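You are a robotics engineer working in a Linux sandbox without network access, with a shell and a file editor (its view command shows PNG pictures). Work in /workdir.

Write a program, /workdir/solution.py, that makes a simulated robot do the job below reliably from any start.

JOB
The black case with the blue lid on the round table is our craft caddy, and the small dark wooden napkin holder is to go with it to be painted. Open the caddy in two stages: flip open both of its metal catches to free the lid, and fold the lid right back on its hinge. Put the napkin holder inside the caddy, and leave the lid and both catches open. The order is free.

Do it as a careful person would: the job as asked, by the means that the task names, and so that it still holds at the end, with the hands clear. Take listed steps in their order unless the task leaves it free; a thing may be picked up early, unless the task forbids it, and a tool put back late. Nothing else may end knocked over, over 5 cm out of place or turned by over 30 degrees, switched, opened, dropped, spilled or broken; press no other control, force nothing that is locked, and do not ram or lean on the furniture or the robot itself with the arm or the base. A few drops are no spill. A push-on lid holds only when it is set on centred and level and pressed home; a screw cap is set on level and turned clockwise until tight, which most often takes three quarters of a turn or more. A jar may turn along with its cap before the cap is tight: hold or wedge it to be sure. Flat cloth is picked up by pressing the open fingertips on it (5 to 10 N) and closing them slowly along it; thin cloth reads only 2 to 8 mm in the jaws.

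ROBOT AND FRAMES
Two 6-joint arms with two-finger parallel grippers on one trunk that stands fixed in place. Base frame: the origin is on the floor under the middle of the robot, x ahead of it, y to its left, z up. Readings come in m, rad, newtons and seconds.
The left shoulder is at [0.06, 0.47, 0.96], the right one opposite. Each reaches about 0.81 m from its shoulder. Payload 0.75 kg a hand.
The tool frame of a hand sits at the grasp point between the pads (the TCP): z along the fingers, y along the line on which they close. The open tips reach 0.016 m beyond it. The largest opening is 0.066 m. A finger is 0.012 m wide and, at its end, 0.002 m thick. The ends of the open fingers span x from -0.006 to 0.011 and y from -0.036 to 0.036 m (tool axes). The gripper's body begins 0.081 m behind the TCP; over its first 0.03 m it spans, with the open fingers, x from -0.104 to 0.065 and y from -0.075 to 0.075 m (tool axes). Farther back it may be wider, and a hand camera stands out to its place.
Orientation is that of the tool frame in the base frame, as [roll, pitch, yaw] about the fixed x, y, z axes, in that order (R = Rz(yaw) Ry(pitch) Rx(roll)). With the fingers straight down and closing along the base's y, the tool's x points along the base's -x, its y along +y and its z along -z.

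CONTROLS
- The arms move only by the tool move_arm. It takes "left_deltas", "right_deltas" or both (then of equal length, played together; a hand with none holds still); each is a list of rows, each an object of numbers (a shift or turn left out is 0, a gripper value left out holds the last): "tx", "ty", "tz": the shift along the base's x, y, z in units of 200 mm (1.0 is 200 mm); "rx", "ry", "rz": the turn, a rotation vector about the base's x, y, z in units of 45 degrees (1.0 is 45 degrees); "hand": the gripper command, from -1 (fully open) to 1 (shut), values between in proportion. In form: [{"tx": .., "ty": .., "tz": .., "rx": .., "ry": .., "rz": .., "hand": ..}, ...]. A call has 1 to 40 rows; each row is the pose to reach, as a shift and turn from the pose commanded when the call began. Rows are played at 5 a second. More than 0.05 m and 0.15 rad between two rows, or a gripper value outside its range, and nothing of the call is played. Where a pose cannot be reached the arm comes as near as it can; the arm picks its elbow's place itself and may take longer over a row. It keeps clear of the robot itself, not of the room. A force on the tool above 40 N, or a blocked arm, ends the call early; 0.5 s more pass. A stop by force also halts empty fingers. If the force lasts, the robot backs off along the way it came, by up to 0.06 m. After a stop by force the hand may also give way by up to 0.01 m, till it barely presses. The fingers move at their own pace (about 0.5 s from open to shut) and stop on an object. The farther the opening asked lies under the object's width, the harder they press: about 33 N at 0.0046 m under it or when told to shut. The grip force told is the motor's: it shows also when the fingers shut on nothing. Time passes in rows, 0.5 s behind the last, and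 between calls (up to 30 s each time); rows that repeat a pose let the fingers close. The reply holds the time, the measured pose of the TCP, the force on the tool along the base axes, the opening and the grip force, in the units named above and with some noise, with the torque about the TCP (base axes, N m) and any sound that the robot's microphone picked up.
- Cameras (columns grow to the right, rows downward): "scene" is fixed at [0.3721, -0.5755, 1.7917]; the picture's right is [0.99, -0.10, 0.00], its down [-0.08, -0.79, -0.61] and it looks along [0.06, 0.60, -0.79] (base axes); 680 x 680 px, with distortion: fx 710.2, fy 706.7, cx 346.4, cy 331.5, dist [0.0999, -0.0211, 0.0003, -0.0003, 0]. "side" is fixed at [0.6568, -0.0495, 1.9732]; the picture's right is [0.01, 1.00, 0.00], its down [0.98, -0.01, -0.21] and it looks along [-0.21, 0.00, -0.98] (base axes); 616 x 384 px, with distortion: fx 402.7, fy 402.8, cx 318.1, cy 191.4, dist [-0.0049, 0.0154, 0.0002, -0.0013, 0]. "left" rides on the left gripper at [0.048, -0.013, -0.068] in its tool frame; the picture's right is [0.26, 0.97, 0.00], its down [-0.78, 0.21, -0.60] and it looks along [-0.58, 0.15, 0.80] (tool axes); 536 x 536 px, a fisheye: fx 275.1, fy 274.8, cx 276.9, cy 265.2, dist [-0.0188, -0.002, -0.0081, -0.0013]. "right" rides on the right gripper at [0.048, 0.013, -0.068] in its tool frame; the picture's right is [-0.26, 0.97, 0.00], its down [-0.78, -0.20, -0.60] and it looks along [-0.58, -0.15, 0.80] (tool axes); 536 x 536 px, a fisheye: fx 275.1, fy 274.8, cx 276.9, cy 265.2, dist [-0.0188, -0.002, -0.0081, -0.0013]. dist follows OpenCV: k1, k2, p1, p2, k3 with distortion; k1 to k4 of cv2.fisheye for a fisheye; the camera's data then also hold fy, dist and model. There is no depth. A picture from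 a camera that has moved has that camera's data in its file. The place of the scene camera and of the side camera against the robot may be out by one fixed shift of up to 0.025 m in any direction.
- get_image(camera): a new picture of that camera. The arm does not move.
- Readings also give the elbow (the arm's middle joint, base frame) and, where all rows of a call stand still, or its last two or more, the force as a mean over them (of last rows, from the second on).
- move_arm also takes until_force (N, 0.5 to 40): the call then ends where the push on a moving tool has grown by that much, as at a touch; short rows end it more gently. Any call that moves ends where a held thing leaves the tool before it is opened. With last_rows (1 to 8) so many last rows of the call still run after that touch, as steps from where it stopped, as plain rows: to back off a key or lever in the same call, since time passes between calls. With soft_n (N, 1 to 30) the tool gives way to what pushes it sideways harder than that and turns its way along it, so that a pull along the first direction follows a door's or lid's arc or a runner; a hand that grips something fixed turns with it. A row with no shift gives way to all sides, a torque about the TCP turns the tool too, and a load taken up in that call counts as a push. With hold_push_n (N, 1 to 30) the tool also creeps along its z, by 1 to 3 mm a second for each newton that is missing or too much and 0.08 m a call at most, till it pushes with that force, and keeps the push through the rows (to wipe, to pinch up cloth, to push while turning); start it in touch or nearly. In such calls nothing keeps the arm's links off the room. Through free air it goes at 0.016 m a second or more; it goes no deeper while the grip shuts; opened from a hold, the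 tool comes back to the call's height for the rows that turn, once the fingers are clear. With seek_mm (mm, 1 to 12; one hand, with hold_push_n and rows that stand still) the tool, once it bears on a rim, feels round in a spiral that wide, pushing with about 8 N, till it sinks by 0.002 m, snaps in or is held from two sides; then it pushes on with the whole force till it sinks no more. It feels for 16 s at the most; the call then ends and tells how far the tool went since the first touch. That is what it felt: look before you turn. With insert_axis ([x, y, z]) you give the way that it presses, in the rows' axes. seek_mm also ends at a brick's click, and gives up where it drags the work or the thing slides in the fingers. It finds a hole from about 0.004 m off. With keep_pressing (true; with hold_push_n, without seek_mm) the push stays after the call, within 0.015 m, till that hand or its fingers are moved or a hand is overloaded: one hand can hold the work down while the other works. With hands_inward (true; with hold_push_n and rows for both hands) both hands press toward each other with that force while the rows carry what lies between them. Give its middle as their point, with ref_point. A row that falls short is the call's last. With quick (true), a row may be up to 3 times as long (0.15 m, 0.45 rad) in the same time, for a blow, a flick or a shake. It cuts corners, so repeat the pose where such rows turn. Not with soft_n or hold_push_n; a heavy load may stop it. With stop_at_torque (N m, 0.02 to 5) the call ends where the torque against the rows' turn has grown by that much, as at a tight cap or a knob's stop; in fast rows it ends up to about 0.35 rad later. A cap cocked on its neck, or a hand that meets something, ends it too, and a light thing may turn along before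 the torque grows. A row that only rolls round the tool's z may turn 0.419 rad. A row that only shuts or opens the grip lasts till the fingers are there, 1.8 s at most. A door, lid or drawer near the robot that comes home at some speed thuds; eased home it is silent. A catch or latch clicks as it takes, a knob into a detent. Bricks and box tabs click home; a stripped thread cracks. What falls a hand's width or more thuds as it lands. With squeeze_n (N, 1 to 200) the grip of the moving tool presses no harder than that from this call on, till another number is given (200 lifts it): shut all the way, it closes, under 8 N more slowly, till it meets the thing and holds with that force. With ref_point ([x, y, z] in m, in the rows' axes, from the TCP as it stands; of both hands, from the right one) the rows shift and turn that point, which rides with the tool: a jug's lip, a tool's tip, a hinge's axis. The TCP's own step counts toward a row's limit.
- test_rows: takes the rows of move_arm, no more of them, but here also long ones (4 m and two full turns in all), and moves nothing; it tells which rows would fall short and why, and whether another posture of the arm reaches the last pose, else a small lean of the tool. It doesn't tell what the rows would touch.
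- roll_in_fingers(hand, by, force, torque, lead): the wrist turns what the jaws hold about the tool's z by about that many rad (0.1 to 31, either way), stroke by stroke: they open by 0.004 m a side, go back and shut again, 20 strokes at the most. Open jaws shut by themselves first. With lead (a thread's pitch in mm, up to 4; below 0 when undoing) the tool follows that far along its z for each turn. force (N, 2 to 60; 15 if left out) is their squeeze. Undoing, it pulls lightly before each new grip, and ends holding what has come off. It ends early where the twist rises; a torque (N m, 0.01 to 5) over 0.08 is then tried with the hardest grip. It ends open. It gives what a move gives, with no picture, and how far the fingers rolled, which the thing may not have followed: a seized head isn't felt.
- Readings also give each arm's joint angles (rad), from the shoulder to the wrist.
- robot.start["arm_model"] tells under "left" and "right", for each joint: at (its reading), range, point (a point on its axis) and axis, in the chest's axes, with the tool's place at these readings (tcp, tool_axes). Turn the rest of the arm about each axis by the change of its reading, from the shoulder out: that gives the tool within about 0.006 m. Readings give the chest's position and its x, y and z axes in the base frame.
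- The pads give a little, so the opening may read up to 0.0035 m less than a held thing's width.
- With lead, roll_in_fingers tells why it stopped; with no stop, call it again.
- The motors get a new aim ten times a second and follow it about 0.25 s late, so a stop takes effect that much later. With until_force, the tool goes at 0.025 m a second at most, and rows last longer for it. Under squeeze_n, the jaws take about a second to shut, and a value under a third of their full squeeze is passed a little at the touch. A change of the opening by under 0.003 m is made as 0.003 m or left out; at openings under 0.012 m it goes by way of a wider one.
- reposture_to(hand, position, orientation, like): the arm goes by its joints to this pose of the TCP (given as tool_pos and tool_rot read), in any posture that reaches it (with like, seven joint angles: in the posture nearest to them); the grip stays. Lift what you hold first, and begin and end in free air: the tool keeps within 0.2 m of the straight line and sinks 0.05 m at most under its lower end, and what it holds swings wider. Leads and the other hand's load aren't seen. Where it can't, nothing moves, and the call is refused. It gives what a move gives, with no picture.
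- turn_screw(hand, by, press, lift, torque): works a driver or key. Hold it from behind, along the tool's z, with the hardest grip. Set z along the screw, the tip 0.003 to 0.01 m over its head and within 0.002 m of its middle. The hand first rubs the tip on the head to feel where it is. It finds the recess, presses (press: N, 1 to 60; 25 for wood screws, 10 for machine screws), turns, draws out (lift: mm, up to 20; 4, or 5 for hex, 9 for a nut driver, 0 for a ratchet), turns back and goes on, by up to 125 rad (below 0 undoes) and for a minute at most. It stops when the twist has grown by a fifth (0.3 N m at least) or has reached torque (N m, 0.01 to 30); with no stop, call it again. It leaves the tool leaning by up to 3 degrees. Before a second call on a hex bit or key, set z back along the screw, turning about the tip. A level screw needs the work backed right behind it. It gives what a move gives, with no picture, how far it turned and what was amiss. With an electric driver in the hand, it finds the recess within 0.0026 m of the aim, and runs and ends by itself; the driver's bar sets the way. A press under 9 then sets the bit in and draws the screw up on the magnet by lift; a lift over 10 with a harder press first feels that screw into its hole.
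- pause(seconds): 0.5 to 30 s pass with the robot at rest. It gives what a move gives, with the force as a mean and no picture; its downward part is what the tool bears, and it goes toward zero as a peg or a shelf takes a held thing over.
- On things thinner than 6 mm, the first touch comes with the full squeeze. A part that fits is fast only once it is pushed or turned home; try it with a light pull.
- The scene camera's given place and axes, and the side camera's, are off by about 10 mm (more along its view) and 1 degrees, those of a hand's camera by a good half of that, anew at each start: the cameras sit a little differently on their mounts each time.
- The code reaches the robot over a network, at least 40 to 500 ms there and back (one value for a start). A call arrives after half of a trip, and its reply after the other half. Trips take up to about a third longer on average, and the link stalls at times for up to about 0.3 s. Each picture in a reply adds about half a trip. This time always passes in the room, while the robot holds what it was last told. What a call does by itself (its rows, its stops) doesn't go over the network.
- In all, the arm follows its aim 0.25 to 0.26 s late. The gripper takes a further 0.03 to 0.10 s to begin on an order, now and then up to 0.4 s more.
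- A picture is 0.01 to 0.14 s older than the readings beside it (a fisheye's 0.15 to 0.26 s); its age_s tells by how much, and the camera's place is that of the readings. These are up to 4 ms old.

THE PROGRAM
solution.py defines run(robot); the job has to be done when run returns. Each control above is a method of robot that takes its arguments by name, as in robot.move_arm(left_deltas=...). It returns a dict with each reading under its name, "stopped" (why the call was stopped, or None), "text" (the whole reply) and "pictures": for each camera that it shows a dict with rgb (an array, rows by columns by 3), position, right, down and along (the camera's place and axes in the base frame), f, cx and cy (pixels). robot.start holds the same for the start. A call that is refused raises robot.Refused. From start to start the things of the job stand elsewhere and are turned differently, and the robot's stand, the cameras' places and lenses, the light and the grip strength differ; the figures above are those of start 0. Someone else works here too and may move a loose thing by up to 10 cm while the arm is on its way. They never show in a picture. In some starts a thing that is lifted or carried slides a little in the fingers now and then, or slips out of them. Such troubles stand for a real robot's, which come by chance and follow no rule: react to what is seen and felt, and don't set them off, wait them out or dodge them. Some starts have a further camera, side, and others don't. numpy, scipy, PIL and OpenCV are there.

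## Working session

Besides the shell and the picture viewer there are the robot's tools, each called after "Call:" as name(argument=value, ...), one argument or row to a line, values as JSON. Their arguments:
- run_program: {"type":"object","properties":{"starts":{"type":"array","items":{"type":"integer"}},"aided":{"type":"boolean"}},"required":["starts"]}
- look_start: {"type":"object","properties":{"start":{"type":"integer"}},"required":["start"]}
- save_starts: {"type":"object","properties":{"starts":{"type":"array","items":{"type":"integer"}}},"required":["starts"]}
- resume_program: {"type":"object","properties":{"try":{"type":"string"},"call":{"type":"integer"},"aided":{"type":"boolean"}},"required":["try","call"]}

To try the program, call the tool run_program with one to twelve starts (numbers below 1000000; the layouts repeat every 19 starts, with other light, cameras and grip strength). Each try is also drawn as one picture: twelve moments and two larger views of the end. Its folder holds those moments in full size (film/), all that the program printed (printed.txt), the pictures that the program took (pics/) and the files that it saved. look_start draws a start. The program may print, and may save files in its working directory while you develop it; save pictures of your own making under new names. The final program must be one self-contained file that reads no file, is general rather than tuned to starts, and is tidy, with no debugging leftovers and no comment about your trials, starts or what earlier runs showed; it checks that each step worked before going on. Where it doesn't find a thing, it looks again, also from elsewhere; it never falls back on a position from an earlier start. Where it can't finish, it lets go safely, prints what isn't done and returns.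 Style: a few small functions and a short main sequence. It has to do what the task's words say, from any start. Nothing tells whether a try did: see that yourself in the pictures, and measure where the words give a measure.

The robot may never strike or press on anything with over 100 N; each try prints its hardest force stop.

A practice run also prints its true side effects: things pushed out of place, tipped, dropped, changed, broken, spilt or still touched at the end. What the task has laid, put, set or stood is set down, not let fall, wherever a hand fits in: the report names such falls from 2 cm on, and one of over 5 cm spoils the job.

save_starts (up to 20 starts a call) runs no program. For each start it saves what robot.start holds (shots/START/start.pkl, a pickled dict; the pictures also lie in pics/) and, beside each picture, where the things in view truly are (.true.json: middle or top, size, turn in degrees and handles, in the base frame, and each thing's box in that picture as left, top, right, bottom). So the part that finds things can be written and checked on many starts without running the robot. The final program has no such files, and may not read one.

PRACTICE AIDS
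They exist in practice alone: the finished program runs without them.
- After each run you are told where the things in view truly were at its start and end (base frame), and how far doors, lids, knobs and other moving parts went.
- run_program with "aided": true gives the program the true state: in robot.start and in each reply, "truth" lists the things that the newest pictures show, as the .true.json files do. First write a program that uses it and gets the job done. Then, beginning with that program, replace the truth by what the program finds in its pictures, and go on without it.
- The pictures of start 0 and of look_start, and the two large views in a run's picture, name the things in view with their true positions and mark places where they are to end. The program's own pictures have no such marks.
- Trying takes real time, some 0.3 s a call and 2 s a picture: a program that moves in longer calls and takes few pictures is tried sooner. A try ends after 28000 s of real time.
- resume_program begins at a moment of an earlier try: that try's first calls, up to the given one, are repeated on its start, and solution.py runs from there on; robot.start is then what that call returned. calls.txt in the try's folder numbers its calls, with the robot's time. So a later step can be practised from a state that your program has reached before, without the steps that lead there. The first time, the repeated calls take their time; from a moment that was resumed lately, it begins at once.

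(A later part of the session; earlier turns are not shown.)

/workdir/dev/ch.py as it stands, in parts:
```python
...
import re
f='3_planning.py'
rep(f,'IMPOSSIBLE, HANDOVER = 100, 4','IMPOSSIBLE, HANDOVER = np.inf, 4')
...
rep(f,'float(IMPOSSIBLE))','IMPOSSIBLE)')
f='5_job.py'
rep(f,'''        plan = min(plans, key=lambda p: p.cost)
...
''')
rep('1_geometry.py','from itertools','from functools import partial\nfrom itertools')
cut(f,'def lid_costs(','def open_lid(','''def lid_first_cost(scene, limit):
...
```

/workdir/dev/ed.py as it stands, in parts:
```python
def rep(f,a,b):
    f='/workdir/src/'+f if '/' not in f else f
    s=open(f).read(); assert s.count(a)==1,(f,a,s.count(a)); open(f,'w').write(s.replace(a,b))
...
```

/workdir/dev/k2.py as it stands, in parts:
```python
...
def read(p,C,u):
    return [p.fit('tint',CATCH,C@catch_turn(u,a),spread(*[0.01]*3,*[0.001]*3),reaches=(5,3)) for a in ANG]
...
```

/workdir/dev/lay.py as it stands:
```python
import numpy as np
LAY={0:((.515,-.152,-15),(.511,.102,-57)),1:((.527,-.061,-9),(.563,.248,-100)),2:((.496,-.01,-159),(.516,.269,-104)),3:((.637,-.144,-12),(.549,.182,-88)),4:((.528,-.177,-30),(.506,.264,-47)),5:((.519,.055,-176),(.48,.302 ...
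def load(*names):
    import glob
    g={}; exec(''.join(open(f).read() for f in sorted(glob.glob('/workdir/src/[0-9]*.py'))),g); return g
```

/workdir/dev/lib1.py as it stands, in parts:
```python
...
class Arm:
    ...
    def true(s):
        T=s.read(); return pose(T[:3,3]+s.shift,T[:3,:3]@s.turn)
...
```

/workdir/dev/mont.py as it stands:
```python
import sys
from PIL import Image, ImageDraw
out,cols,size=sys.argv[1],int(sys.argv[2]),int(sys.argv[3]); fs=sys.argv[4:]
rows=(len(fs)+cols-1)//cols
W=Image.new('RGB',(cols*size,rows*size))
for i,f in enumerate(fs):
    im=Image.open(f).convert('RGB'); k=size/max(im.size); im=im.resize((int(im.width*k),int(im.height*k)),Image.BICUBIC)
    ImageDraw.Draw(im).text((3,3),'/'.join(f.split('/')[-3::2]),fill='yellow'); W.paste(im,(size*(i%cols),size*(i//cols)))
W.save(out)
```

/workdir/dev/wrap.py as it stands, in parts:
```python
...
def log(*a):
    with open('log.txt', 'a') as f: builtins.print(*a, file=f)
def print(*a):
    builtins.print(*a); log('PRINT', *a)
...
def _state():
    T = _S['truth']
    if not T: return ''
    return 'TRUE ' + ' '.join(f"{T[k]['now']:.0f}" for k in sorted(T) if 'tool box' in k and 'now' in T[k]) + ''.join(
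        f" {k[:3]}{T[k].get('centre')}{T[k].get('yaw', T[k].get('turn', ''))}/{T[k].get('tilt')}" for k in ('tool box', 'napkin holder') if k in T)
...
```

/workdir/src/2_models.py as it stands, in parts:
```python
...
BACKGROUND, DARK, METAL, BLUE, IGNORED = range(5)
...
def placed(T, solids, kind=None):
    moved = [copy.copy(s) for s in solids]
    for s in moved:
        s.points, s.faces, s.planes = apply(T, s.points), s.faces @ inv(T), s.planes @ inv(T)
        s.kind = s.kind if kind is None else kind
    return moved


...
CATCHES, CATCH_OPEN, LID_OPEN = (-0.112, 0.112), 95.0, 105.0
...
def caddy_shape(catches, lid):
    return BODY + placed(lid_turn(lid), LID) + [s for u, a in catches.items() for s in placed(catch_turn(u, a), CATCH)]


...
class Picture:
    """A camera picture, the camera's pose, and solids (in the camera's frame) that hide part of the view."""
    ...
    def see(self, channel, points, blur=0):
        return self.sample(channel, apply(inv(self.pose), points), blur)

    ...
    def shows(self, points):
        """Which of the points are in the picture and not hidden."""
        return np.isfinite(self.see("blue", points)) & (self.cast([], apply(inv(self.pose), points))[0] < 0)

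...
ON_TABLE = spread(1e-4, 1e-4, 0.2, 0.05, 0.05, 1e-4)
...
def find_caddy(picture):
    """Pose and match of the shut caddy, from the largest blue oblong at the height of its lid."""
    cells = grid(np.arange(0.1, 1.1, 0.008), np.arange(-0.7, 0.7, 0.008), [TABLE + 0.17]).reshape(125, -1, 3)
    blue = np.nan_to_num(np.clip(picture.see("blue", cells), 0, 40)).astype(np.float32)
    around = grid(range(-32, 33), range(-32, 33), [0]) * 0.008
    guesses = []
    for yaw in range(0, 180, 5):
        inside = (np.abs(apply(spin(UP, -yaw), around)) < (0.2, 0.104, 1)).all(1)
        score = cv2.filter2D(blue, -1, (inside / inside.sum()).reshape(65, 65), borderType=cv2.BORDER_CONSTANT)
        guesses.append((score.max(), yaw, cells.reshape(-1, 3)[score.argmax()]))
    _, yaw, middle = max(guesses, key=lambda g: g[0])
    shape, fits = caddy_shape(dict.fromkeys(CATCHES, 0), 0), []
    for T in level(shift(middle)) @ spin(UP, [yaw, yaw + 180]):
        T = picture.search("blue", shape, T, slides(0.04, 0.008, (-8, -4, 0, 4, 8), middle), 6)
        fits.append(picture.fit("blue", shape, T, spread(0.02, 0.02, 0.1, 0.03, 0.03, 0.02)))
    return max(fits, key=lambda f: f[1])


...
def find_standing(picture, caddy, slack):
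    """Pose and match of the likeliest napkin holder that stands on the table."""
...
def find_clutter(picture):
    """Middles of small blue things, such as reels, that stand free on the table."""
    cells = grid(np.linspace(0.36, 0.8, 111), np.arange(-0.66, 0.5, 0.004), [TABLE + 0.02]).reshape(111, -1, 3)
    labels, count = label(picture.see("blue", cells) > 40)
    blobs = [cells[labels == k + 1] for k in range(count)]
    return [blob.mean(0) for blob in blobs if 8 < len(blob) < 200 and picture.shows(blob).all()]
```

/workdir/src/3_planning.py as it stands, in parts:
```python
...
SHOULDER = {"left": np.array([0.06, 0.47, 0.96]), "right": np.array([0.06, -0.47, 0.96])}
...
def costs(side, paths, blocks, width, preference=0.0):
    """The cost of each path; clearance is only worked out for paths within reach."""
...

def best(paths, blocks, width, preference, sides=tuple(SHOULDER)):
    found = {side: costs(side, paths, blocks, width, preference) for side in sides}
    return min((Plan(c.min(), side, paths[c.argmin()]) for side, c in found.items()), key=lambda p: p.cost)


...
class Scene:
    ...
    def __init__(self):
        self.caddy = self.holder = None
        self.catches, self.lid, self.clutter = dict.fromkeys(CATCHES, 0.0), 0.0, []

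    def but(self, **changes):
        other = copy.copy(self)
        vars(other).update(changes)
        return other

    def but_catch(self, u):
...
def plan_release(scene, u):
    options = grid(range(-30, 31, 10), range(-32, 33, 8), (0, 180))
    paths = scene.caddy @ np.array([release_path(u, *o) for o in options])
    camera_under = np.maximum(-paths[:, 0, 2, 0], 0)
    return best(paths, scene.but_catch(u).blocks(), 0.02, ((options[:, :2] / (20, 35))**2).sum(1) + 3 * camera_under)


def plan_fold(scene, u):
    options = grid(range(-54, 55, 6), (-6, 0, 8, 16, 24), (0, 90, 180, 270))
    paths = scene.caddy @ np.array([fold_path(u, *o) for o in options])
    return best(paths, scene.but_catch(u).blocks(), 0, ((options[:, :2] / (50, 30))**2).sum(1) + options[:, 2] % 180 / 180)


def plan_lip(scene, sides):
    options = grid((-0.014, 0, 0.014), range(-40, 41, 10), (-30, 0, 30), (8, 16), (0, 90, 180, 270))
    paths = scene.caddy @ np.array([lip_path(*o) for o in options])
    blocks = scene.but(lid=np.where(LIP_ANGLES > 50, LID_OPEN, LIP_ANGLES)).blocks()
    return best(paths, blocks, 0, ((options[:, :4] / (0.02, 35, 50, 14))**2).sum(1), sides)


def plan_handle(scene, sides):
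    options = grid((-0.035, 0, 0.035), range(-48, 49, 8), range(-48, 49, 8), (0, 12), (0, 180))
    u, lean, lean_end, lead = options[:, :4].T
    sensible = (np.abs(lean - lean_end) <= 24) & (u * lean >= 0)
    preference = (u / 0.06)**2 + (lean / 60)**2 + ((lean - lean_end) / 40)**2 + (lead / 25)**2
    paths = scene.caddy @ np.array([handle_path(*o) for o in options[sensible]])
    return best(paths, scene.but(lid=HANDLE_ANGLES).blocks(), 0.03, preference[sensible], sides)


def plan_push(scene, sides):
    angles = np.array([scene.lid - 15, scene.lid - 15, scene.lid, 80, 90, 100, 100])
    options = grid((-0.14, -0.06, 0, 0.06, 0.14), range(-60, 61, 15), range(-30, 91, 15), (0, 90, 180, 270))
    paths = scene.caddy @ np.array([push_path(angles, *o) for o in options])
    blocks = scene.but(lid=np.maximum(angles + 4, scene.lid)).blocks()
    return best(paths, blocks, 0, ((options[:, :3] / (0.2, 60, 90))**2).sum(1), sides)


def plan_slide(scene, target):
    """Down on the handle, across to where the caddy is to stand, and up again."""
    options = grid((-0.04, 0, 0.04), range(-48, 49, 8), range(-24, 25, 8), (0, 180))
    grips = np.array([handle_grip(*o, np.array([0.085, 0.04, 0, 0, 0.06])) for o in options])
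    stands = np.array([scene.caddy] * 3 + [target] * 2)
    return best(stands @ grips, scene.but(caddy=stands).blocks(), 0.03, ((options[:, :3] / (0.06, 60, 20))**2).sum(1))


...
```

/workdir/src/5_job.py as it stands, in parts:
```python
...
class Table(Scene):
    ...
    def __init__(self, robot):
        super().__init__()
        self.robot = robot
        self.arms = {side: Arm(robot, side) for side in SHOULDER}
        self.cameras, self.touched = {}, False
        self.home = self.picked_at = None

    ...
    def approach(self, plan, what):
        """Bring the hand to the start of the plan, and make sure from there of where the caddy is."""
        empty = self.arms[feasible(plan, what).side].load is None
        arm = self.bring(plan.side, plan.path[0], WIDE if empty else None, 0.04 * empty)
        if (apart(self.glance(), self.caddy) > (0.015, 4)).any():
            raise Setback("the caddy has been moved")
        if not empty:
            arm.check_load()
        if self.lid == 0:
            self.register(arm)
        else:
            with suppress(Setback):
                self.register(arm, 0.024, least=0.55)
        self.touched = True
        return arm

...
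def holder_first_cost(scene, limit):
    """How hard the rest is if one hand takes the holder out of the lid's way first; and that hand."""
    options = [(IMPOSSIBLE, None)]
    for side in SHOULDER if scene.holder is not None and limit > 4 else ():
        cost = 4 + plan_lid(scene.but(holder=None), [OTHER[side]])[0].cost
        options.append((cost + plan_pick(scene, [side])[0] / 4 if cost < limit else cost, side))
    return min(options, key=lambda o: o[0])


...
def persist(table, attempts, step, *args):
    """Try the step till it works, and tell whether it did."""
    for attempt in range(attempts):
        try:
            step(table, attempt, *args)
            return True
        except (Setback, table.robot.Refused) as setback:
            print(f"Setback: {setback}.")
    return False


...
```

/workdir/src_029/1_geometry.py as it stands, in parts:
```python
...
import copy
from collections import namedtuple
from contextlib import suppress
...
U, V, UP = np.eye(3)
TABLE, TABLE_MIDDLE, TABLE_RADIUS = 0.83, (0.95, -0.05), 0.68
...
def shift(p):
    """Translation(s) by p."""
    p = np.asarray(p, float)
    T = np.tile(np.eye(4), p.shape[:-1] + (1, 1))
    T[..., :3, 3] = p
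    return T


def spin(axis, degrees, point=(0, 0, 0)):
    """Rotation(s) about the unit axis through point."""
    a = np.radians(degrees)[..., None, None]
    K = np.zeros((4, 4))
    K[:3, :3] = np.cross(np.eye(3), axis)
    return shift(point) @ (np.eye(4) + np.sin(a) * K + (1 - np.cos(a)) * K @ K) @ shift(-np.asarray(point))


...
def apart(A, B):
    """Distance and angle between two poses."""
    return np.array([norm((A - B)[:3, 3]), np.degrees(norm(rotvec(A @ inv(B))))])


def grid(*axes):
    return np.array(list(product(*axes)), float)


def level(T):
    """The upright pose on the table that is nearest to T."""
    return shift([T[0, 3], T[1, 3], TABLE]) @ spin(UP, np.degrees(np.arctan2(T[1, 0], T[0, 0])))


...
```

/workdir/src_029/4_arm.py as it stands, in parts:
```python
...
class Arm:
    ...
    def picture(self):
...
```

View /tmp/m.png

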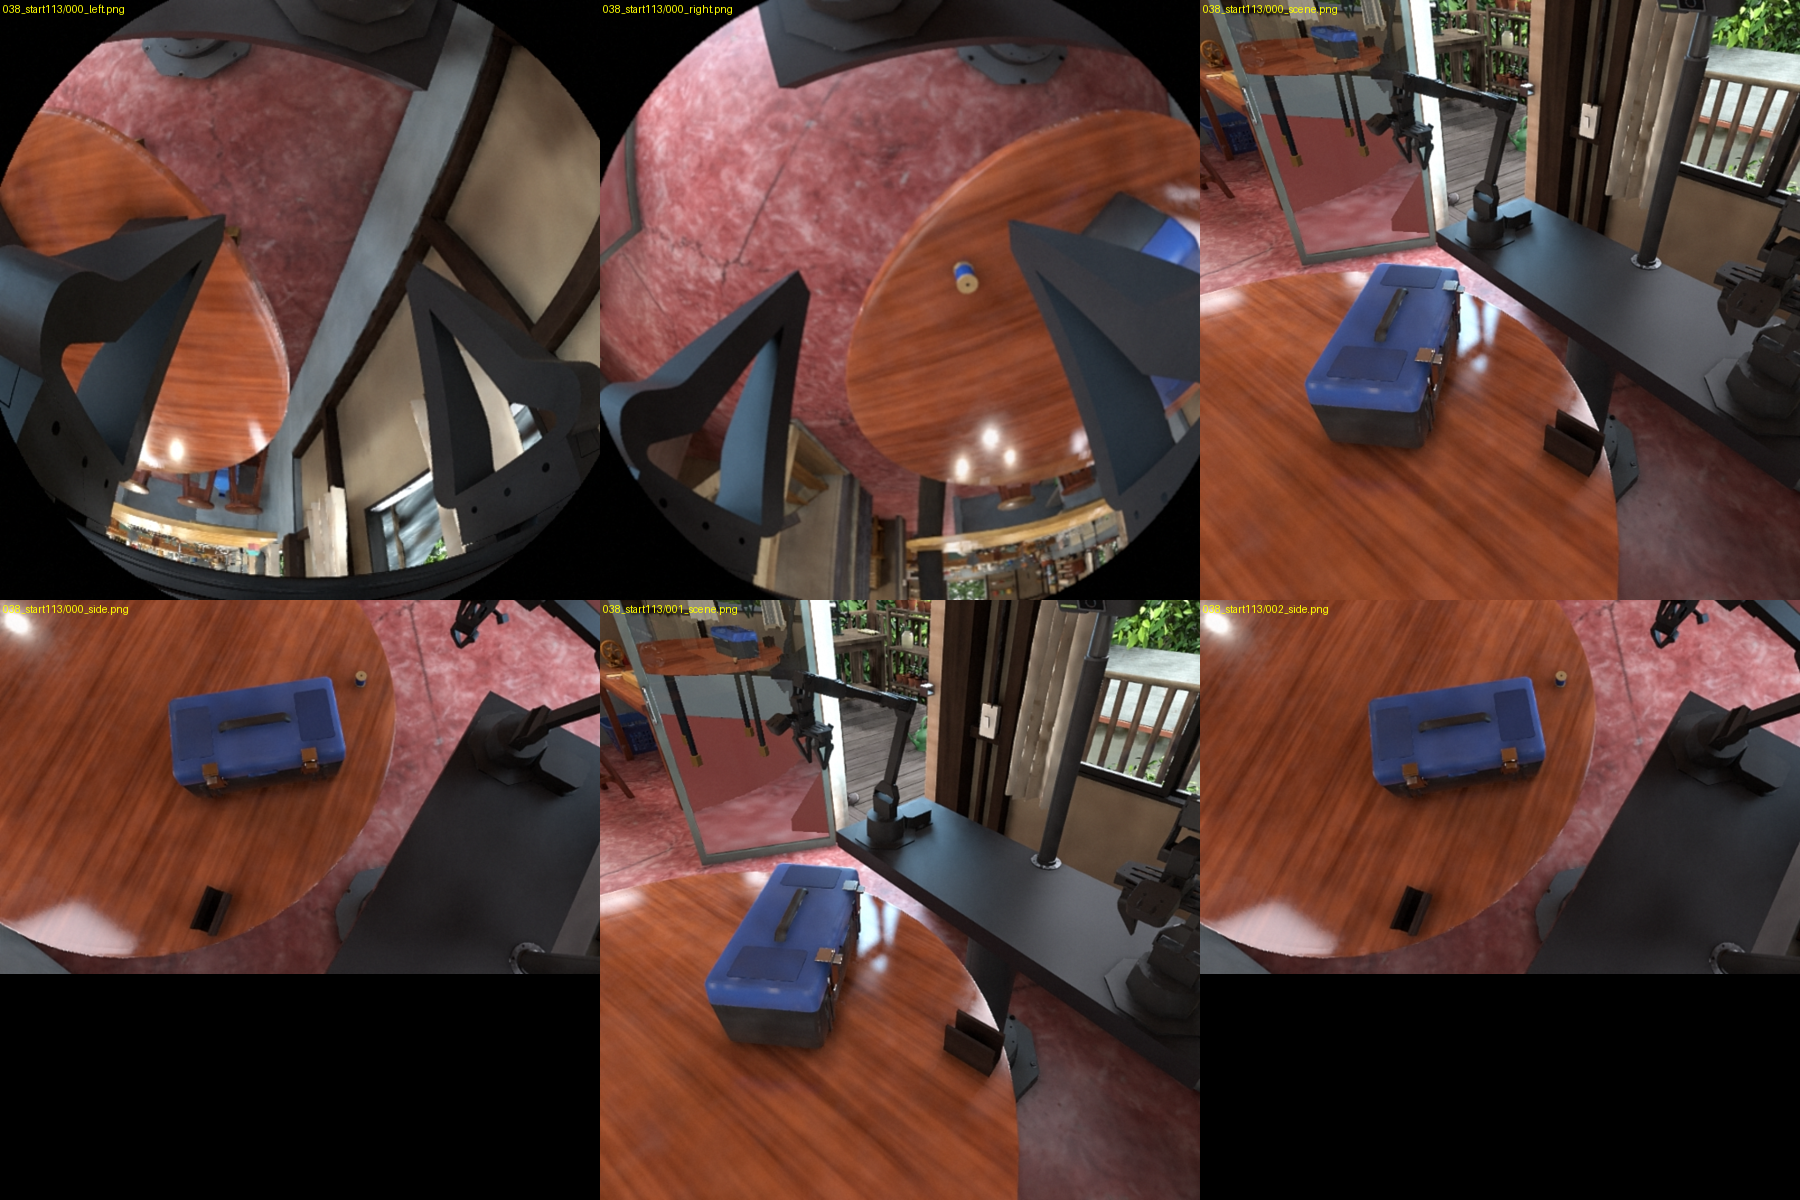

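```bash
cd /workdir; ls shots | sort -n | tr '\n' ' '; ls dev; nproc; df -h . | tail -1; ls shots/20 shots/20/pics; python - <<'E'
import json
print(json.load(open('/workdir/shots/20/pics/000_scene.true.json')))
E
```

```text
0 1 2 3 4 5 6 7 8 9 10 11 12 13 14 15 16 17 18 an4.py
ba.py
ba2.py
c1.py
ch.py
drag.py
drop.py
e1.py
e10.py
e2.py
e3.py
e4.py
e5.py
e6.py
e7.py
e8.py
e9.py
ed.py
f1.py
f2.py
g1.py
h1.py
h2.py
h3.py
h4.py
h5.py
k.pkl
k1.py
k2.py
lay.py
lg.sh
lib0.py
lib1.py
mk.sh
mont.py
p1.py
p2.py
p3.py
p4.py
p5.py
p6.py
plot.py
py
q.pkl
q1.py
q2.py
q3.py
r1.py
r2.py
res.sh
s1.py
s2.py
s3.py
snag.py
t1.py
t2.py
trk0.py
v1.py
v2.py
v3.py
vis0.py
wrap.py
x1.py
x2.py
2
/dev/vda        252G  3.9G   78G   5% /ls: cannot access 'shots/20': No such file or directory
ls: cannot access 'shots/20/pics': No such file or directory
Traceback (most recent call last):
  File "<stdin>", line 2, in <module>
FileNotFoundError: [Errno 2] No such file or directory: '/workdir/shots/20/pics/000_scene.true.json'
```

Call:
save_starts(
  starts=[113,200,201,202,203,204,205,206,207,208,209,210,211,212,213,214,215,216,217,218],
)

```text
shots/113: start.pkl, pics/000_scene.true.json, pics/000_right.true.json, pics/000_left.true.json, pics/000_side.true.json
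shots/200: start.pkl, pics/000_scene.true.json, pics/000_right.true.json, pics/000_left.true.json, pics/000_side.true.json
shots/201: start.pkl, pics/000_scene.true.json, pics/000_right.true.json, pics/000_left.true.json, pics/000_side.true.json
shots/202: start.pkl, pics/000_scene.true.json, pics/000_right.true.json, pics/000_left.true.json, pics/000_side.true.json
shots/203: start.pkl, pics/000_scene.true.json, pics/000_right.true.json, pics/000_left.true.json, pics/000_side.true.json
shots/204: start.pkl, pics/000_scene.true.json, pics/000_right.true.json, pics/000_left.true.json, pics/000_side.true.json
shots/205: start.pkl, pics/000_scene.true.json, pics/000_right.true.json, pics/000_left.true.json, pics/000_side.true.json
shots/206: start.pkl, pics/000_scene.true.json, pics/000_right.true.json, pics/000_left.true.json, pics/000_side.true.json
shots/207: start.pkl, pics/000_scene.true.json, pics/000_right.true.json, pics/000_left.true.json, pics/000_side.true.json
shots/208: start.pkl, pics/000_scene.true.json, pics/000_right.true.json, pics/000_left.true.json, pics/000_side.true.json
shots/209: start.pkl, pics/000_scene.true.json, pics/000_right.true.json, pics/000_left.true.json, pics/000_side.true.json
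shots/210: start.pkl, pics/000_scene.true.json, pics/000_right.true.json, pics/000_left.true.json, pics/000_side.true.json
shots/211: start.pkl, pics/000_scene.true.json, pics/000_right.true.json, pics/000_left.true.json, pics/000_side.true.json
shots/212: start.pkl, pics/000_scene.true.json, pics/000_right.true.json, pics/000_left.true.json, pics/000_side.true.json
shots/213: start.pkl, pics/000_scene.true.json, pics/000_right.true.json, pics/000_left.true.json, pics/000_side.true.json
shots/214: start.pkl, pics/000_scene.true.json, pics/000_right.true.json, pics/000_left.true.json, pics/000_side.true.json
shots/215: start.pkl, pics/000_scene.true.json, pics/000_right.true.json, pics/000_left.true.json, pics/000_side.true.json
shots/216: start.pkl, pics/000_scene.true.json, pics/000_right.true.json, pics/000_left.true.json, pics/000_side.true.json
shots/217: start.pkl, pics/000_scene.true.json, pics/000_right.true.json, pics/000_left.true.json, pics/000_side.true.json
shots/218: start.pkl, pics/000_scene.true.json, pics/000_right.true.json, pics/000_left.true.json, pics/000_side.true.json
```

Call:
save_starts(
  starts=[219,220,221,222,223,224,225,226,227,228,229,230,231,232,233,234,235,236,237,238],
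)

```text
shots/219: start.pkl, pics/000_scene.true.json, pics/000_right.true.json, pics/000_left.true.json, pics/000_side.true.json
shots/220: start.pkl, pics/000_scene.true.json, pics/000_right.true.json, pics/000_left.true.json, pics/000_side.true.json
shots/221: start.pkl, pics/000_scene.true.json, pics/000_right.true.json, pics/000_left.true.json, pics/000_side.true.json
shots/222: start.pkl, pics/000_scene.true.json, pics/000_right.true.json, pics/000_left.true.json, pics/000_side.true.json
shots/223: start.pkl, pics/000_scene.true.json, pics/000_right.true.json, pics/000_left.true.json, pics/000_side.true.json
shots/224: start.pkl, pics/000_scene.true.json, pics/000_right.true.json, pics/000_left.true.json, pics/000_side.true.json
shots/225: start.pkl, pics/000_scene.true.json, pics/000_right.true.json, pics/000_left.true.json, pics/000_side.true.json
shots/226: start.pkl, pics/000_scene.true.json, pics/000_right.true.json, pics/000_left.true.json, pics/000_side.true.json
shots/227: start.pkl, pics/000_scene.true.json, pics/000_right.true.json, pics/000_left.true.json, pics/000_side.true.json
shots/228: start.pkl, pics/000_scene.true.json, pics/000_right.true.json, pics/000_left.true.json, pics/000_side.true.json
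shots/229: start.pkl, pics/000_scene.true.json, pics/000_right.true.json, pics/000_left.true.json, pics/000_side.true.json
shots/230: start.pkl, pics/000_scene.true.json, pics/000_right.true.json, pics/000_left.true.json, pics/000_side.true.json
shots/231: start.pkl, pics/000_scene.true.json, pics/000_right.true.json, pics/000_left.true.json, pics/000_side.true.json
shots/232: start.pkl, pics/000_scene.true.json, pics/000_right.true.json, pics/000_left.true.json, pics/000_side.true.json
shots/233: start.pkl, pics/000_scene.true.json, pics/000_right.true.json, pics/000_left.true.json, pics/000_side.true.json
shots/234: start.pkl, pics/000_scene.true.json, pics/000_right.true.json, pics/000_left.true.json, pics/000_side.true.json
shots/235: start.pkl, pics/000_scene.true.json, pics/000_right.true.json, pics/000_left.true.json, pics/000_side.true.json
shots/236: start.pkl, pics/000_scene.true.json, pics/000_right.true.json, pics/000_left.true.json, pics/000_side.true.json
shots/237: start.pkl, pics/000_scene.true.json, pics/000_right.true.json, pics/000_left.true.json, pics/000_side.true.json
shots/238: start.pkl, pics/000_scene.true.json, pics/000_right.true.json, pics/000_left.true.json, pics/000_side.true.json
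```

Call:
save_starts(
  starts=[239,240,241,242,243,244,245,246,247,248,249,250,251,252,253,254,255,256,257,258],
)

```text
shots/239: start.pkl, pics/000_scene.true.json, pics/000_right.true.json, pics/000_left.true.json, pics/000_side.true.json
shots/240: start.pkl, pics/000_scene.true.json, pics/000_right.true.json, pics/000_left.true.json, pics/000_side.true.json
shots/241: start.pkl, pics/000_scene.true.json, pics/000_right.true.json, pics/000_left.true.json, pics/000_side.true.json
shots/242: start.pkl, pics/000_scene.true.json, pics/000_right.true.json, pics/000_left.true.json, pics/000_side.true.json
shots/243: start.pkl, pics/000_scene.true.json, pics/000_right.true.json, pics/000_left.true.json, pics/000_side.true.json
shots/244: start.pkl, pics/000_scene.true.json, pics/000_right.true.json, pics/000_left.true.json, pics/000_side.true.json
shots/245: start.pkl, pics/000_scene.true.json, pics/000_right.true.json, pics/000_left.true.json, pics/000_side.true.json
shots/246: start.pkl, pics/000_scene.true.json, pics/000_right.true.json, pics/000_left.true.json, pics/000_side.true.json
shots/247: start.pkl, pics/000_scene.true.json, pics/000_right.true.json, pics/000_left.true.json, pics/000_side.true.json
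shots/248: start.pkl, pics/000_scene.true.json, pics/000_right.true.json, pics/000_left.true.json, pics/000_side.true.json
shots/249: start.pkl, pics/000_scene.true.json, pics/000_right.true.json, pics/000_left.true.json, pics/000_side.true.json
shots/250: start.pkl, pics/000_scene.true.json, pics/000_right.true.json, pics/000_left.true.json, pics/000_side.true.json
shots/251: start.pkl, pics/000_scene.true.json, pics/000_right.true.json, pics/000_left.true.json, pics/000_side.true.json
shots/252: start.pkl, pics/000_scene.true.json, pics/000_right.true.json, pics/000_left.true.json, pics/000_side.true.json
shots/253: start.pkl, pics/000_scene.true.json, pics/000_right.true.json, pics/000_left.true.json, pics/000_side.true.json
shots/254: start.pkl, pics/000_scene.true.json, pics/000_right.true.json, pics/000_left.true.json, pics/000_side.true.json
shots/255: start.pkl, pics/000_scene.true.json, pics/000_right.true.json, pics/000_left.true.json, pics/000_side.true.json
shots/256: start.pkl, pics/000_scene.true.json, pics/000_right.true.json, pics/000_left.true.json, pics/000_side.true.json
shots/257: start.pkl, pics/000_scene.true.json, pics/000_right.true.json, pics/000_left.true.json, pics/000_side.true.json
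shots/258: start.pkl, pics/000_scene.true.json, pics/000_right.true.json, pics/000_left.true.json, pics/000_side.true.json
```

Call:
save_starts(
  starts=[259,260,261,262,263,264,265,266,267,268,269,270,271,272,273,274,275,276,277,278],
)

```text
shots/259: start.pkl, pics/000_scene.true.json, pics/000_right.true.json, pics/000_left.true.json, pics/000_side.true.json
shots/260: start.pkl, pics/000_scene.true.json, pics/000_right.true.json, pics/000_left.true.json, pics/000_side.true.json
shots/261: start.pkl, pics/000_scene.true.json, pics/000_right.true.json, pics/000_left.true.json, pics/000_side.true.json
shots/262: start.pkl, pics/000_scene.true.json, pics/000_right.true.json, pics/000_left.true.json, pics/000_side.true.json
shots/263: start.pkl, pics/000_scene.true.json, pics/000_right.true.json, pics/000_left.true.json, pics/000_side.true.json
shots/264: start.pkl, pics/000_scene.true.json, pics/000_right.true.json, pics/000_left.true.json, pics/000_side.true.json
shots/265: start.pkl, pics/000_scene.true.json, pics/000_right.true.json, pics/000_left.true.json, pics/000_side.true.json
shots/266: start.pkl, pics/000_scene.true.json, pics/000_right.true.json, pics/000_left.true.json, pics/000_side.true.json
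shots/267: start.pkl, pics/000_scene.true.json, pics/000_right.true.json, pics/000_left.true.json, pics/000_side.true.json
shots/268: start.pkl, pics/000_scene.true.json, pics/000_right.true.json, pics/000_left.true.json, pics/000_side.true.json
shots/269: start.pkl, pics/000_scene.true.json, pics/000_right.true.json, pics/000_left.true.json, pics/000_side.true.json
shots/270: start.pkl, pics/000_scene.true.json, pics/000_right.true.json, pics/000_left.true.json, pics/000_side.true.json
shots/271: start.pkl, pics/000_scene.true.json, pics/000_right.true.json, pics/000_left.true.json, pics/000_side.true.json
shots/272: start.pkl, pics/000_scene.true.json, pics/000_right.true.json, pics/000_left.true.json, pics/000_side.true.json
shots/273: start.pkl, pics/000_scene.true.json, pics/000_right.true.json, pics/000_left.true.json, pics/000_side.true.json
shots/274: start.pkl, pics/000_scene.true.json, pics/000_right.true.json, pics/000_left.true.json, pics/000_side.true.json
shots/275: start.pkl, pics/000_scene.true.json, pics/000_right.true.json, pics/000_left.true.json, pics/000_side.true.json
shots/276: start.pkl, pics/000_scene.true.json, pics/000_right.true.json, pics/000_left.true.json, pics/000_side.true.json
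shots/277: start.pkl, pics/000_scene.true.json, pics/000_right.true.json, pics/000_left.true.json, pics/000_side.true.json
shots/278: start.pkl, pics/000_scene.true.json, pics/000_right.true.json, pics/000_left.true.json, pics/000_side.true.json
```

```bash
cd /workdir; cat runs/038_start113/pics/000_scene.json; echo; cat > dev/v4.py <<'E'
# offline: the start's vision on all saved starts
from lay import *; G=load(); globals().update(G); import sys,glob,json,pickle,os
from multiprocessing import Pool
from PIL import Image
P=lambda t:shift([t[0],t[1],TABLE])@spin(UP,float(t[2]))
REEL={0:(.5,-.522),1:(.6,-.3),2:(.5,-.378),3:(.63,-.44),4:(.457,-.4),5:(.464,-.4),6:(.55,-.484),7:(.59,-.58),8:(.55,-.471),9:(.546,-.5),10:(.468,-.3),11:(.5,-.469),12:(.461,-.4),13:(.5,-.325),14:(.5,-.369),15:(.5,-.564),16:(.5,-.415),17:(.5,-.429),18:(.5,-.429)}
D={}
for d in sorted(glob.glob('/workdir/runs/*/log.txt')):
    if 'survey' in open(d).read(): D[int(d.split('start')[1].split('/')[0])]=os.path.dirname(d)
for d in glob.glob('/workdir/shots/*'): D[int(d.split('/')[-1])]=d
def pic(s,n):
    f=f'{D[s]}/pics/000_{n}'
    if not os.path.exists(f+'.png'): return None
    j=json.load(open(f+'.json')); j['rgb']=np.array(Image.open(f+'.png').convert('RGB')); j.setdefault('f',j.get('fx'))
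    if os.path.exists(D[s]+'/start.pkl'): j=pickle.load(open(D[s]+'/start.pkl','rb'))['pictures'][n]
    return Picture(j)
def one(s):
    C,H=map(P,LAY[s%19]); out={}
    for n in ('scene','side'):
        p=pic(s,n)
        if p is None: continue
        T,m=find_caddy(p); e=apart(level(T),C); p.pose=C@inv(T)@p.pose
        p.cover=placed(inv(p.pose)@C,caddy_shape(dict.fromkeys(CATCHES,0),0),IGNORED)
        h,hm=find_standing(p,C,ON_TABLE)
        he=(9,0) if h is None else min((apart(level(h),H@spin(UP,a)) for a in (0.,180.)),key=lambda x:x[1])
        out[n]=(m,e,hm,he,p.pose)
    return s,out
if __name__=='__main__':
    R=dict(Pool(2).map(one,sorted(D),1)); pickle.dump(R,open('v4.pkl','wb')); print(len(R),'starts')
    for s,o in R.items():
        for n,(m,e,hm,he,_) in o.items():
            if m<0.62 or e[0]>0.06 or e[1]>5 or hm<0.6 or he[0]>0.012 or he[1]>8: print(s,s%19,n,len(o),f'caddy m{m:.2f} {1000*e[0]:.0f} {e[1]:.0f} holder m{hm:.2f} {1000*he[0]:.0f} {he[1]:.0f}')
E
cd dev; time ./py v4.py
```

```text
{"position": [0.9317, 0.6096, 1.6395], "right": [-0.7468, 0.6651, 0.0], "down": [0.4097, 0.46, -0.7878], "along": [-0.5239, -0.5883, -0.616], "f": 510.1, "cx": 346.4, "cy": 331.5, "fy": 507.6, "dist": [0.0999, -0.0211, 0.0003, -0.0003, 0], "model": "radial", "age_s": 0.029}
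158 starts
0 0 side 2 caddy m0.93 8 0 holder m0.55 4 3
1 1 side 2 caddy m0.93 9 0 holder m0.44 3 1
5 5 side 2 caddy m0.94 2 1 holder m0.54 5 4
7 7 side 2 caddy m0.88 13 0 holder m0.54 2 0
12 12 scene 2 caddy m0.74 30 1 holder m0.23 665 72
13 13 scene 2 caddy m0.91 34 1 holder m0.43 308 24
14 14 scene 2 caddy m0.90 13 1 holder m0.18 181 12
15 15 side 2 caddy m0.92 21 1 holder m0.59 8 4
16 16 side 2 caddy m0.85 17 0 holder m0.43 5 4
57 0 side 2 caddy m0.93 4 0 holder m0.46 4 5
60 3 side 2 caddy m0.91 23 0 holder m0.42 3 0
62 5 side 2 caddy m0.86 13 0 holder m0.58 6 5
66 9 side 2 caddy m0.87 2 0 holder m0.56 3 1
70 13 scene 2 caddy m0.94 20 0 holder m0.33 833 37
70 13 side 2 caddy m0.94 7 0 holder m0.54 2 0
71 14 scene 2 caddy m0.94 24 1 holder m0.23 183 13
72 15 side 2 caddy m0.94 21 0 holder m0.51 5 1
73 16 side 2 caddy m0.90 6 0 holder m0.48 3 0
79 3 side 2 caddy m0.92 3 0 holder m0.44 7 3
81 5 scene 2 caddy m0.77 14 0 holder m0.59 5 6
97 2 side 2 caddy m0.92 10 0 holder m0.60 1 2
100 5 scene 2 caddy m0.76 9 1 holder m0.45 21 2
104 9 side 2 caddy m0.90 3 0 holder m0.47 2 3
106 11 side 2 caddy m0.93 4 0 holder m0.53 2 1
108 13 scene 2 caddy m0.92 5 0 holder m0.29 184 63
109 14 scene 2 caddy m0.90 10 1 holder m0.16 21 28
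202 12 scene 2 caddy m0.92 15 1 holder m0.39 662 11
203 13 scene 2 caddy m0.90 20 0 holder m0.43 307 30
204 14 scene 2 caddy m0.88 10 0 holder m0.59 4 1
204 14 side 2 caddy m0.92 8 0 holder m0.53 5 1
208 18 side 2 caddy m0.94 10 0 holder m0.41 2 2
209 0 scene 2 caddy m0.91 15 0 holder m0.58 3 0
210 1 side 2 caddy m0.94 4 0 holder m0.58 1 1
212 3 scene 2 caddy m0.94 10 0 holder m0.44 324 8
218 9 side 2 caddy m0.88 14 0 holder m0.54 3 1
222 13 scene 2 caddy m0.88 17 0 holder m0.43 188 19
225 16 side 2 caddy m0.76 13 0 holder m0.48 5 4
226 17 side 2 caddy m0.86 17 1 holder m0.44 4 3
227 18 side 2 caddy m0.93 11 1 holder m0.42 5 4
231 3 side 2 caddy m0.91 15 0 holder m0.41 4 0
235 7 side 2 caddy m0.78 9 1 holder m0.58 2 1
237 9 side 2 caddy m0.84 13 0 holder m0.55 3 1
241 13 scene 2 caddy m0.90 7 1 holder m0.43 306 25
247 0 side 2 caddy m0.94 14 0 holder m0.59 1 1
249 2 side 2 caddy m0.94 13 1 holder m0.49 2 0
250 3 side 2 caddy m0.92 16 0 holder m0.54 4 2
252 5 side 2 caddy m0.94 16 1 holder m0.57 5 4
254 7 side 2 caddy m0.81 13 1 holder m0.56 2 0
259 12 scene 2 caddy m0.90 10 0 holder m0.39 330 62
261 14 scene 2 caddy m0.88 28 1 holder m0.57 4 0
262 15 side 2 caddy m0.94 24 0 holder m0.38 1 5
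268 2 scene 2 caddy m0.10 154 172 holder m0.86 644 8
278 12 scene 2 caddy m0.64 21 0 holder m0.43 285 56
real	0m49.538s
user	1m34.317s
sys	0m2.175s
```

```bash
cd /workdir/dev; cat > v5.py <<'E'
from v4 import *
R=pickle.load(open('v4.pkl','rb'))
cells = grid(np.linspace(0.36, 0.8, 111), np.arange(-0.66, 0.5, 0.004), [TABLE + 0.02]).reshape(111, -1, 3)
def blobs(s):
    C=P(LAY[s%19][0]); out=[]
    for n in ('scene','side','left','right'):
        p=pic(s,n)
        if p is None: continue
        if n in R[s] and R[s][n][0]>.5: p.pose=R[s][n][4]
        p.cover=placed(inv(p.pose)@C,caddy_shape(dict.fromkeys(CATCHES,0),0),IGNORED)
        b=p.see('blue',cells); v=np.exp(-p.see('dark',cells)/60)
        for k,(a,c) in enumerate(((40,0),(40,.3),(30,.35),(25,.4),(20,.3),(20,.25))):
            L,cnt=label((b>a)&(b>c*v))
            for i in range(cnt):
                q=cells[L==i+1]
                if 8<len(q)<200 and p.shows(q).all(): out.append((k,s,n,norm(q.mean(0)[:2]-REEL[s%19])<.08,(1000*q.mean(0)[:2]).round().astype(int).tolist()))
    return out
O=sum(Pool(2).map(blobs,sorted(R)),[])
for k in range(6):
    print(k,'found',len({o[1] for o in O if o[0]==k and o[3]}),'of',len(R),'false',[(o[1],o[2],o[4]) for o in O if o[0]==k and not o[3]][:12], sum(o[0]==k and not o[3] for o in O))
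    print('   missed', sorted((s%19) for s in R if not any(o[0]==k and o[1]==s and o[3] for o in O)))
E
./py v5.py; ./py mont.py /tmp/m.png 3 500 ../shots/268/pics/000_scene.png ../shots/268/pics/000_side.png ../shots/278/pics/000_scene.png
```

```text
0 found 133 of 158 false [(0, 'right', [790, -260]), (11, 'scene', [374, -66]), (66, 'right', [362, 1]), (70, 'scene', [635, -438]), (100, 'scene', [468, -209]), (113, 'scene', [380, -125]), (113, 'scene', [371, -79]), (113, 'scene', [458, -80]), (218, 'side', [664, 486]), (227, 'scene', [429, -14]), (227, 'scene', [460, -68]), (266, 'right', [788, -265])] 12
   missed [0, 1, 2, 3, 4, 4, 5, 5, 6, 7, 8, 10, 10, 10, 10, 11, 12, 13, 13, 13, 14, 14, 15, 16, 18]
1 found 133 of 158 false [(0, 'right', [790, -260]), (66, 'right', [362, 1]), (266, 'right', [789, -264])] 3
   missed [0, 1, 2, 3, 4, 4, 5, 5, 6, 7, 8, 10, 10, 10, 10, 11, 12, 13, 13, 13, 14, 14, 15, 16, 18]
2 found 133 of 158 false [(66, 'right', [362, 1]), (72, 'scene', [421, -462]), (72, 'scene', [442, -460]), (72, 'scene', [455, -462]), (72, 'scene', [466, 304]), (72, 'scene', [498, 354]), (266, 'right', [790, -263])] 7
   missed [0, 1, 2, 3, 4, 4, 5, 5, 6, 7, 8, 10, 10, 10, 10, 11, 12, 13, 13, 13, 14, 14, 15, 16, 18]
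3 found 131 of 158 false [(0, 'right', [792, -260]), (66, 'right', [361, 2]), (72, 'scene', [423, -462]), (72, 'scene', [450, -461]), (266, 'right', [788, -264]), (275, 'right', [363, -4])] 6
   missed [0, 1, 2, 3, 4, 4, 5, 5, 6, 7, 8, 10, 10, 10, 10, 10, 11, 12, 13, 13, 13, 14, 14, 14, 15, 16, 18]
4 found 134 of 158 false [(2, 'left', [729, 131]), (10, 'right', [754, -211]), (10, 'right', [788, -244]), (10, 'right', [786, -198]), (12, 'scene', [636, -325]), (12, 'right', [583, -259]), (12, 'right', [628, -224]), (12, 'right', [693, -193]), (12, 'right', [695, -178]), (12, 'right', [727, -165]), (12, 'right', [756, -162]), (12, 'right', [784, -155])] 74
   missed [0, 1, 2, 3, 4, 4, 5, 5, 6, 7, 8, 10, 10, 10, 10, 11, 12, 13, 13, 14, 14, 15, 16, 18]
5 found 135 of 158 false [(1, 'scene', [677, -433]), (1, 'left', [766, 73]), (8, 'side', [366, -628]), (9, 'left', [604, 12]), (9, 'left', [628, 18]), (10, 'right', [575, -214]), (10, 'right', [579, -243]), (10, 'right', [584, -225]), (10, 'right', [600, -218]), (10, 'right', [616, -201]), (12, 'scene', [636, -326]), (12, 'side', [431, -637])] 123
   missed [0, 1, 2, 3, 4, 4, 5, 5, 6, 7, 8, 10, 10, 10, 10, 11, 12, 13, 14, 14, 15, 16, 18]
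```

View /tmp/m.png

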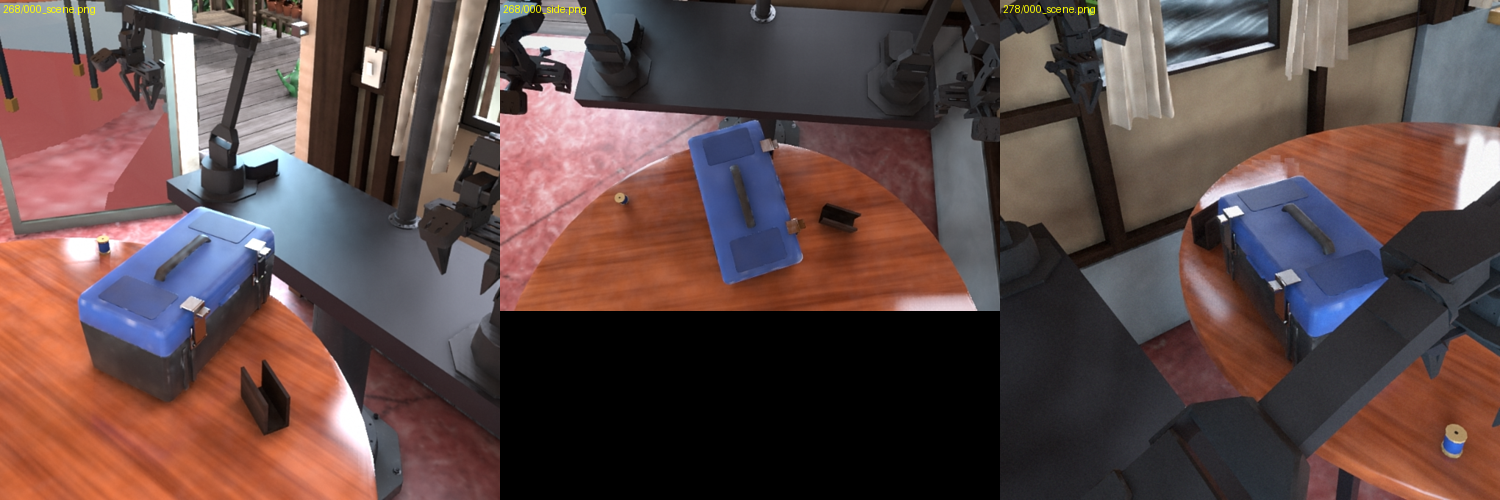

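```bash
cd /workdir/dev; cp -r ../src ../src_038; ./py - <<'E'
from ed import *
rep('2_models.py','np.clip(picture.see("blue", cells), 0, 40)','np.clip(picture.see("blue", cells) - 15, 0, 55)')
rep('2_models.py','''    labels, count = label(picture.see("blue", cells) > 40)
''','''    brightness = np.exp(-picture.see("dark", cells) / 60)
    labels, count = label(picture.see("blue", cells) > np.maximum(40, 0.32 * brightness))
''')
rep('2_models.py','"""Middles of small blue things, such as reels, that stand free on the table."""','"""Middles of small deep blue things, such as reels, that stand free on the table."""')
rep('1_geometry.py','from collections import namedtuple','from collections import Counter, namedtuple')
rep('3_planning.py','''def best(paths, blocks, width, preference, sides=tuple(SHOULDER)):
    found = {side: costs(side, paths, blocks, width, preference) for side in sides}
''','''def best(paths, blocks, width, preference, hands):
    """The cheapest of the paths for any of the hands, which are given with their handicaps."""
    found = {side: costs(side, paths, blocks, width, preference + handicap) for side, handicap in hands.items()}
''')
rep('3_planning.py','''        self.catches, self.lid, self.clutter = dict.fromkeys(CATCHES, 0.0), 0.0, []
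''','''        self.catches, self.lid, self.clutter = dict.fromkeys(CATCHES, 0.0), 0.0, []
        self.mishaps = Counter()

    def hands(self, sides=SHOULDER):
        """The hands with their handicaps: one that keeps failing at a step gives way to the other."""
        return {side: 2.5 * self.mishaps[side] for side in sides}
''')
rep('3_planning.py','.sum(1) + 3 * camera_under)','.sum(1) + 3 * camera_under, scene.hands())')
rep('3_planning.py','options[:, 2] % 180 / 180)','options[:, 2] % 180 / 180, scene.hands())')
rep('3_planning.py','(0.02, 35, 50, 14))**2).sum(1), sides)','(0.02, 35, 50, 14))**2).sum(1), scene.hands(sides))')
rep('3_planning.py','preference[sensible], sides)','preference[sensible], scene.hands(sides))')
rep('3_planning.py','(0.2, 60, 90))**2).sum(1), sides)','(0.2, 60, 90))**2).sum(1), scene.hands(sides))')
rep('3_planning.py','(0.06, 60, 20))**2).sum(1))','(0.06, 60, 20))**2).sum(1), scene.hands())')
s=open('/workdir/src/3_planning.py').read(); print(s.count(', [side])')); open('/workdir/src/3_planning.py','w').write(s.replace(', [side])',', {side: 0})'))
rep('5_job.py','self.home = self.picked_at = None','self.home = self.picked_at = self.at_work = None')
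rep('5_job.py','''        self.touched = True
        return arm''','''        self.touched, self.at_work = True, plan.side
        return arm''')
rep('5_job.py','''    for attempt in range(attempts):
        try:
''','''    table.mishaps.clear()
    for attempt in range(attempts):
        table.at_work = None
        try:
''')
rep('5_job.py','''            print(f"Setback: {setback}.")
''','''            print(f"Setback: {setback}.")
            table.mishaps[table.at_work] += 1
''')
import glob,json,collections
R={}
for f in glob.glob('/workdir/shots/*/pics/*.true.json'):
    j=json.load(open(f)); j=j if isinstance(j,list) else j.get('things',j)
    for x in j:
        if 'tool box' not in x['name'] and 'napkin' not in x['name']: R.setdefault(x['name'],{})[int(f.split('/')[3])%19]=x.get('centre')
for k,v in R.items(): print(k,dict(sorted(v.items())) if 'reel' in k else len(v))
E
./py v4.py | grep -v "side 2 caddy m0.[789]" | grep -v "caddy m0.[789]"
```

```text
4
blue reel of thread {0: [0.5, -0.522, 0.85], 2: [0.5, -0.378, 0.85], 4: [0.457, -0.4, 0.85], 5: [0.464, -0.4, 0.85], 6: [0.55, -0.484, 0.85], 8: [0.55, -0.471, 0.85], 9: [0.546, -0.5, 0.85], 10: [0.468, -0.3, 0.85], 11: [0.5, -0.469, 0.85], 12: [0.461, -0.4, 0.85], 13: [0.5, -0.325, 0.85], 14: [0.5, -0.369, 0.85], 15: [0.5, -0.564, 0.85], 16: [0.5, -0.415, 0.85], 17: [0.5, -0.429, 0.85], 18: [0.5, -0.429, 0.85]}
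table window left curtain 4
158 starts
278 12 scene 2 caddy m0.64 21 0 holder m0.43 285 56
```

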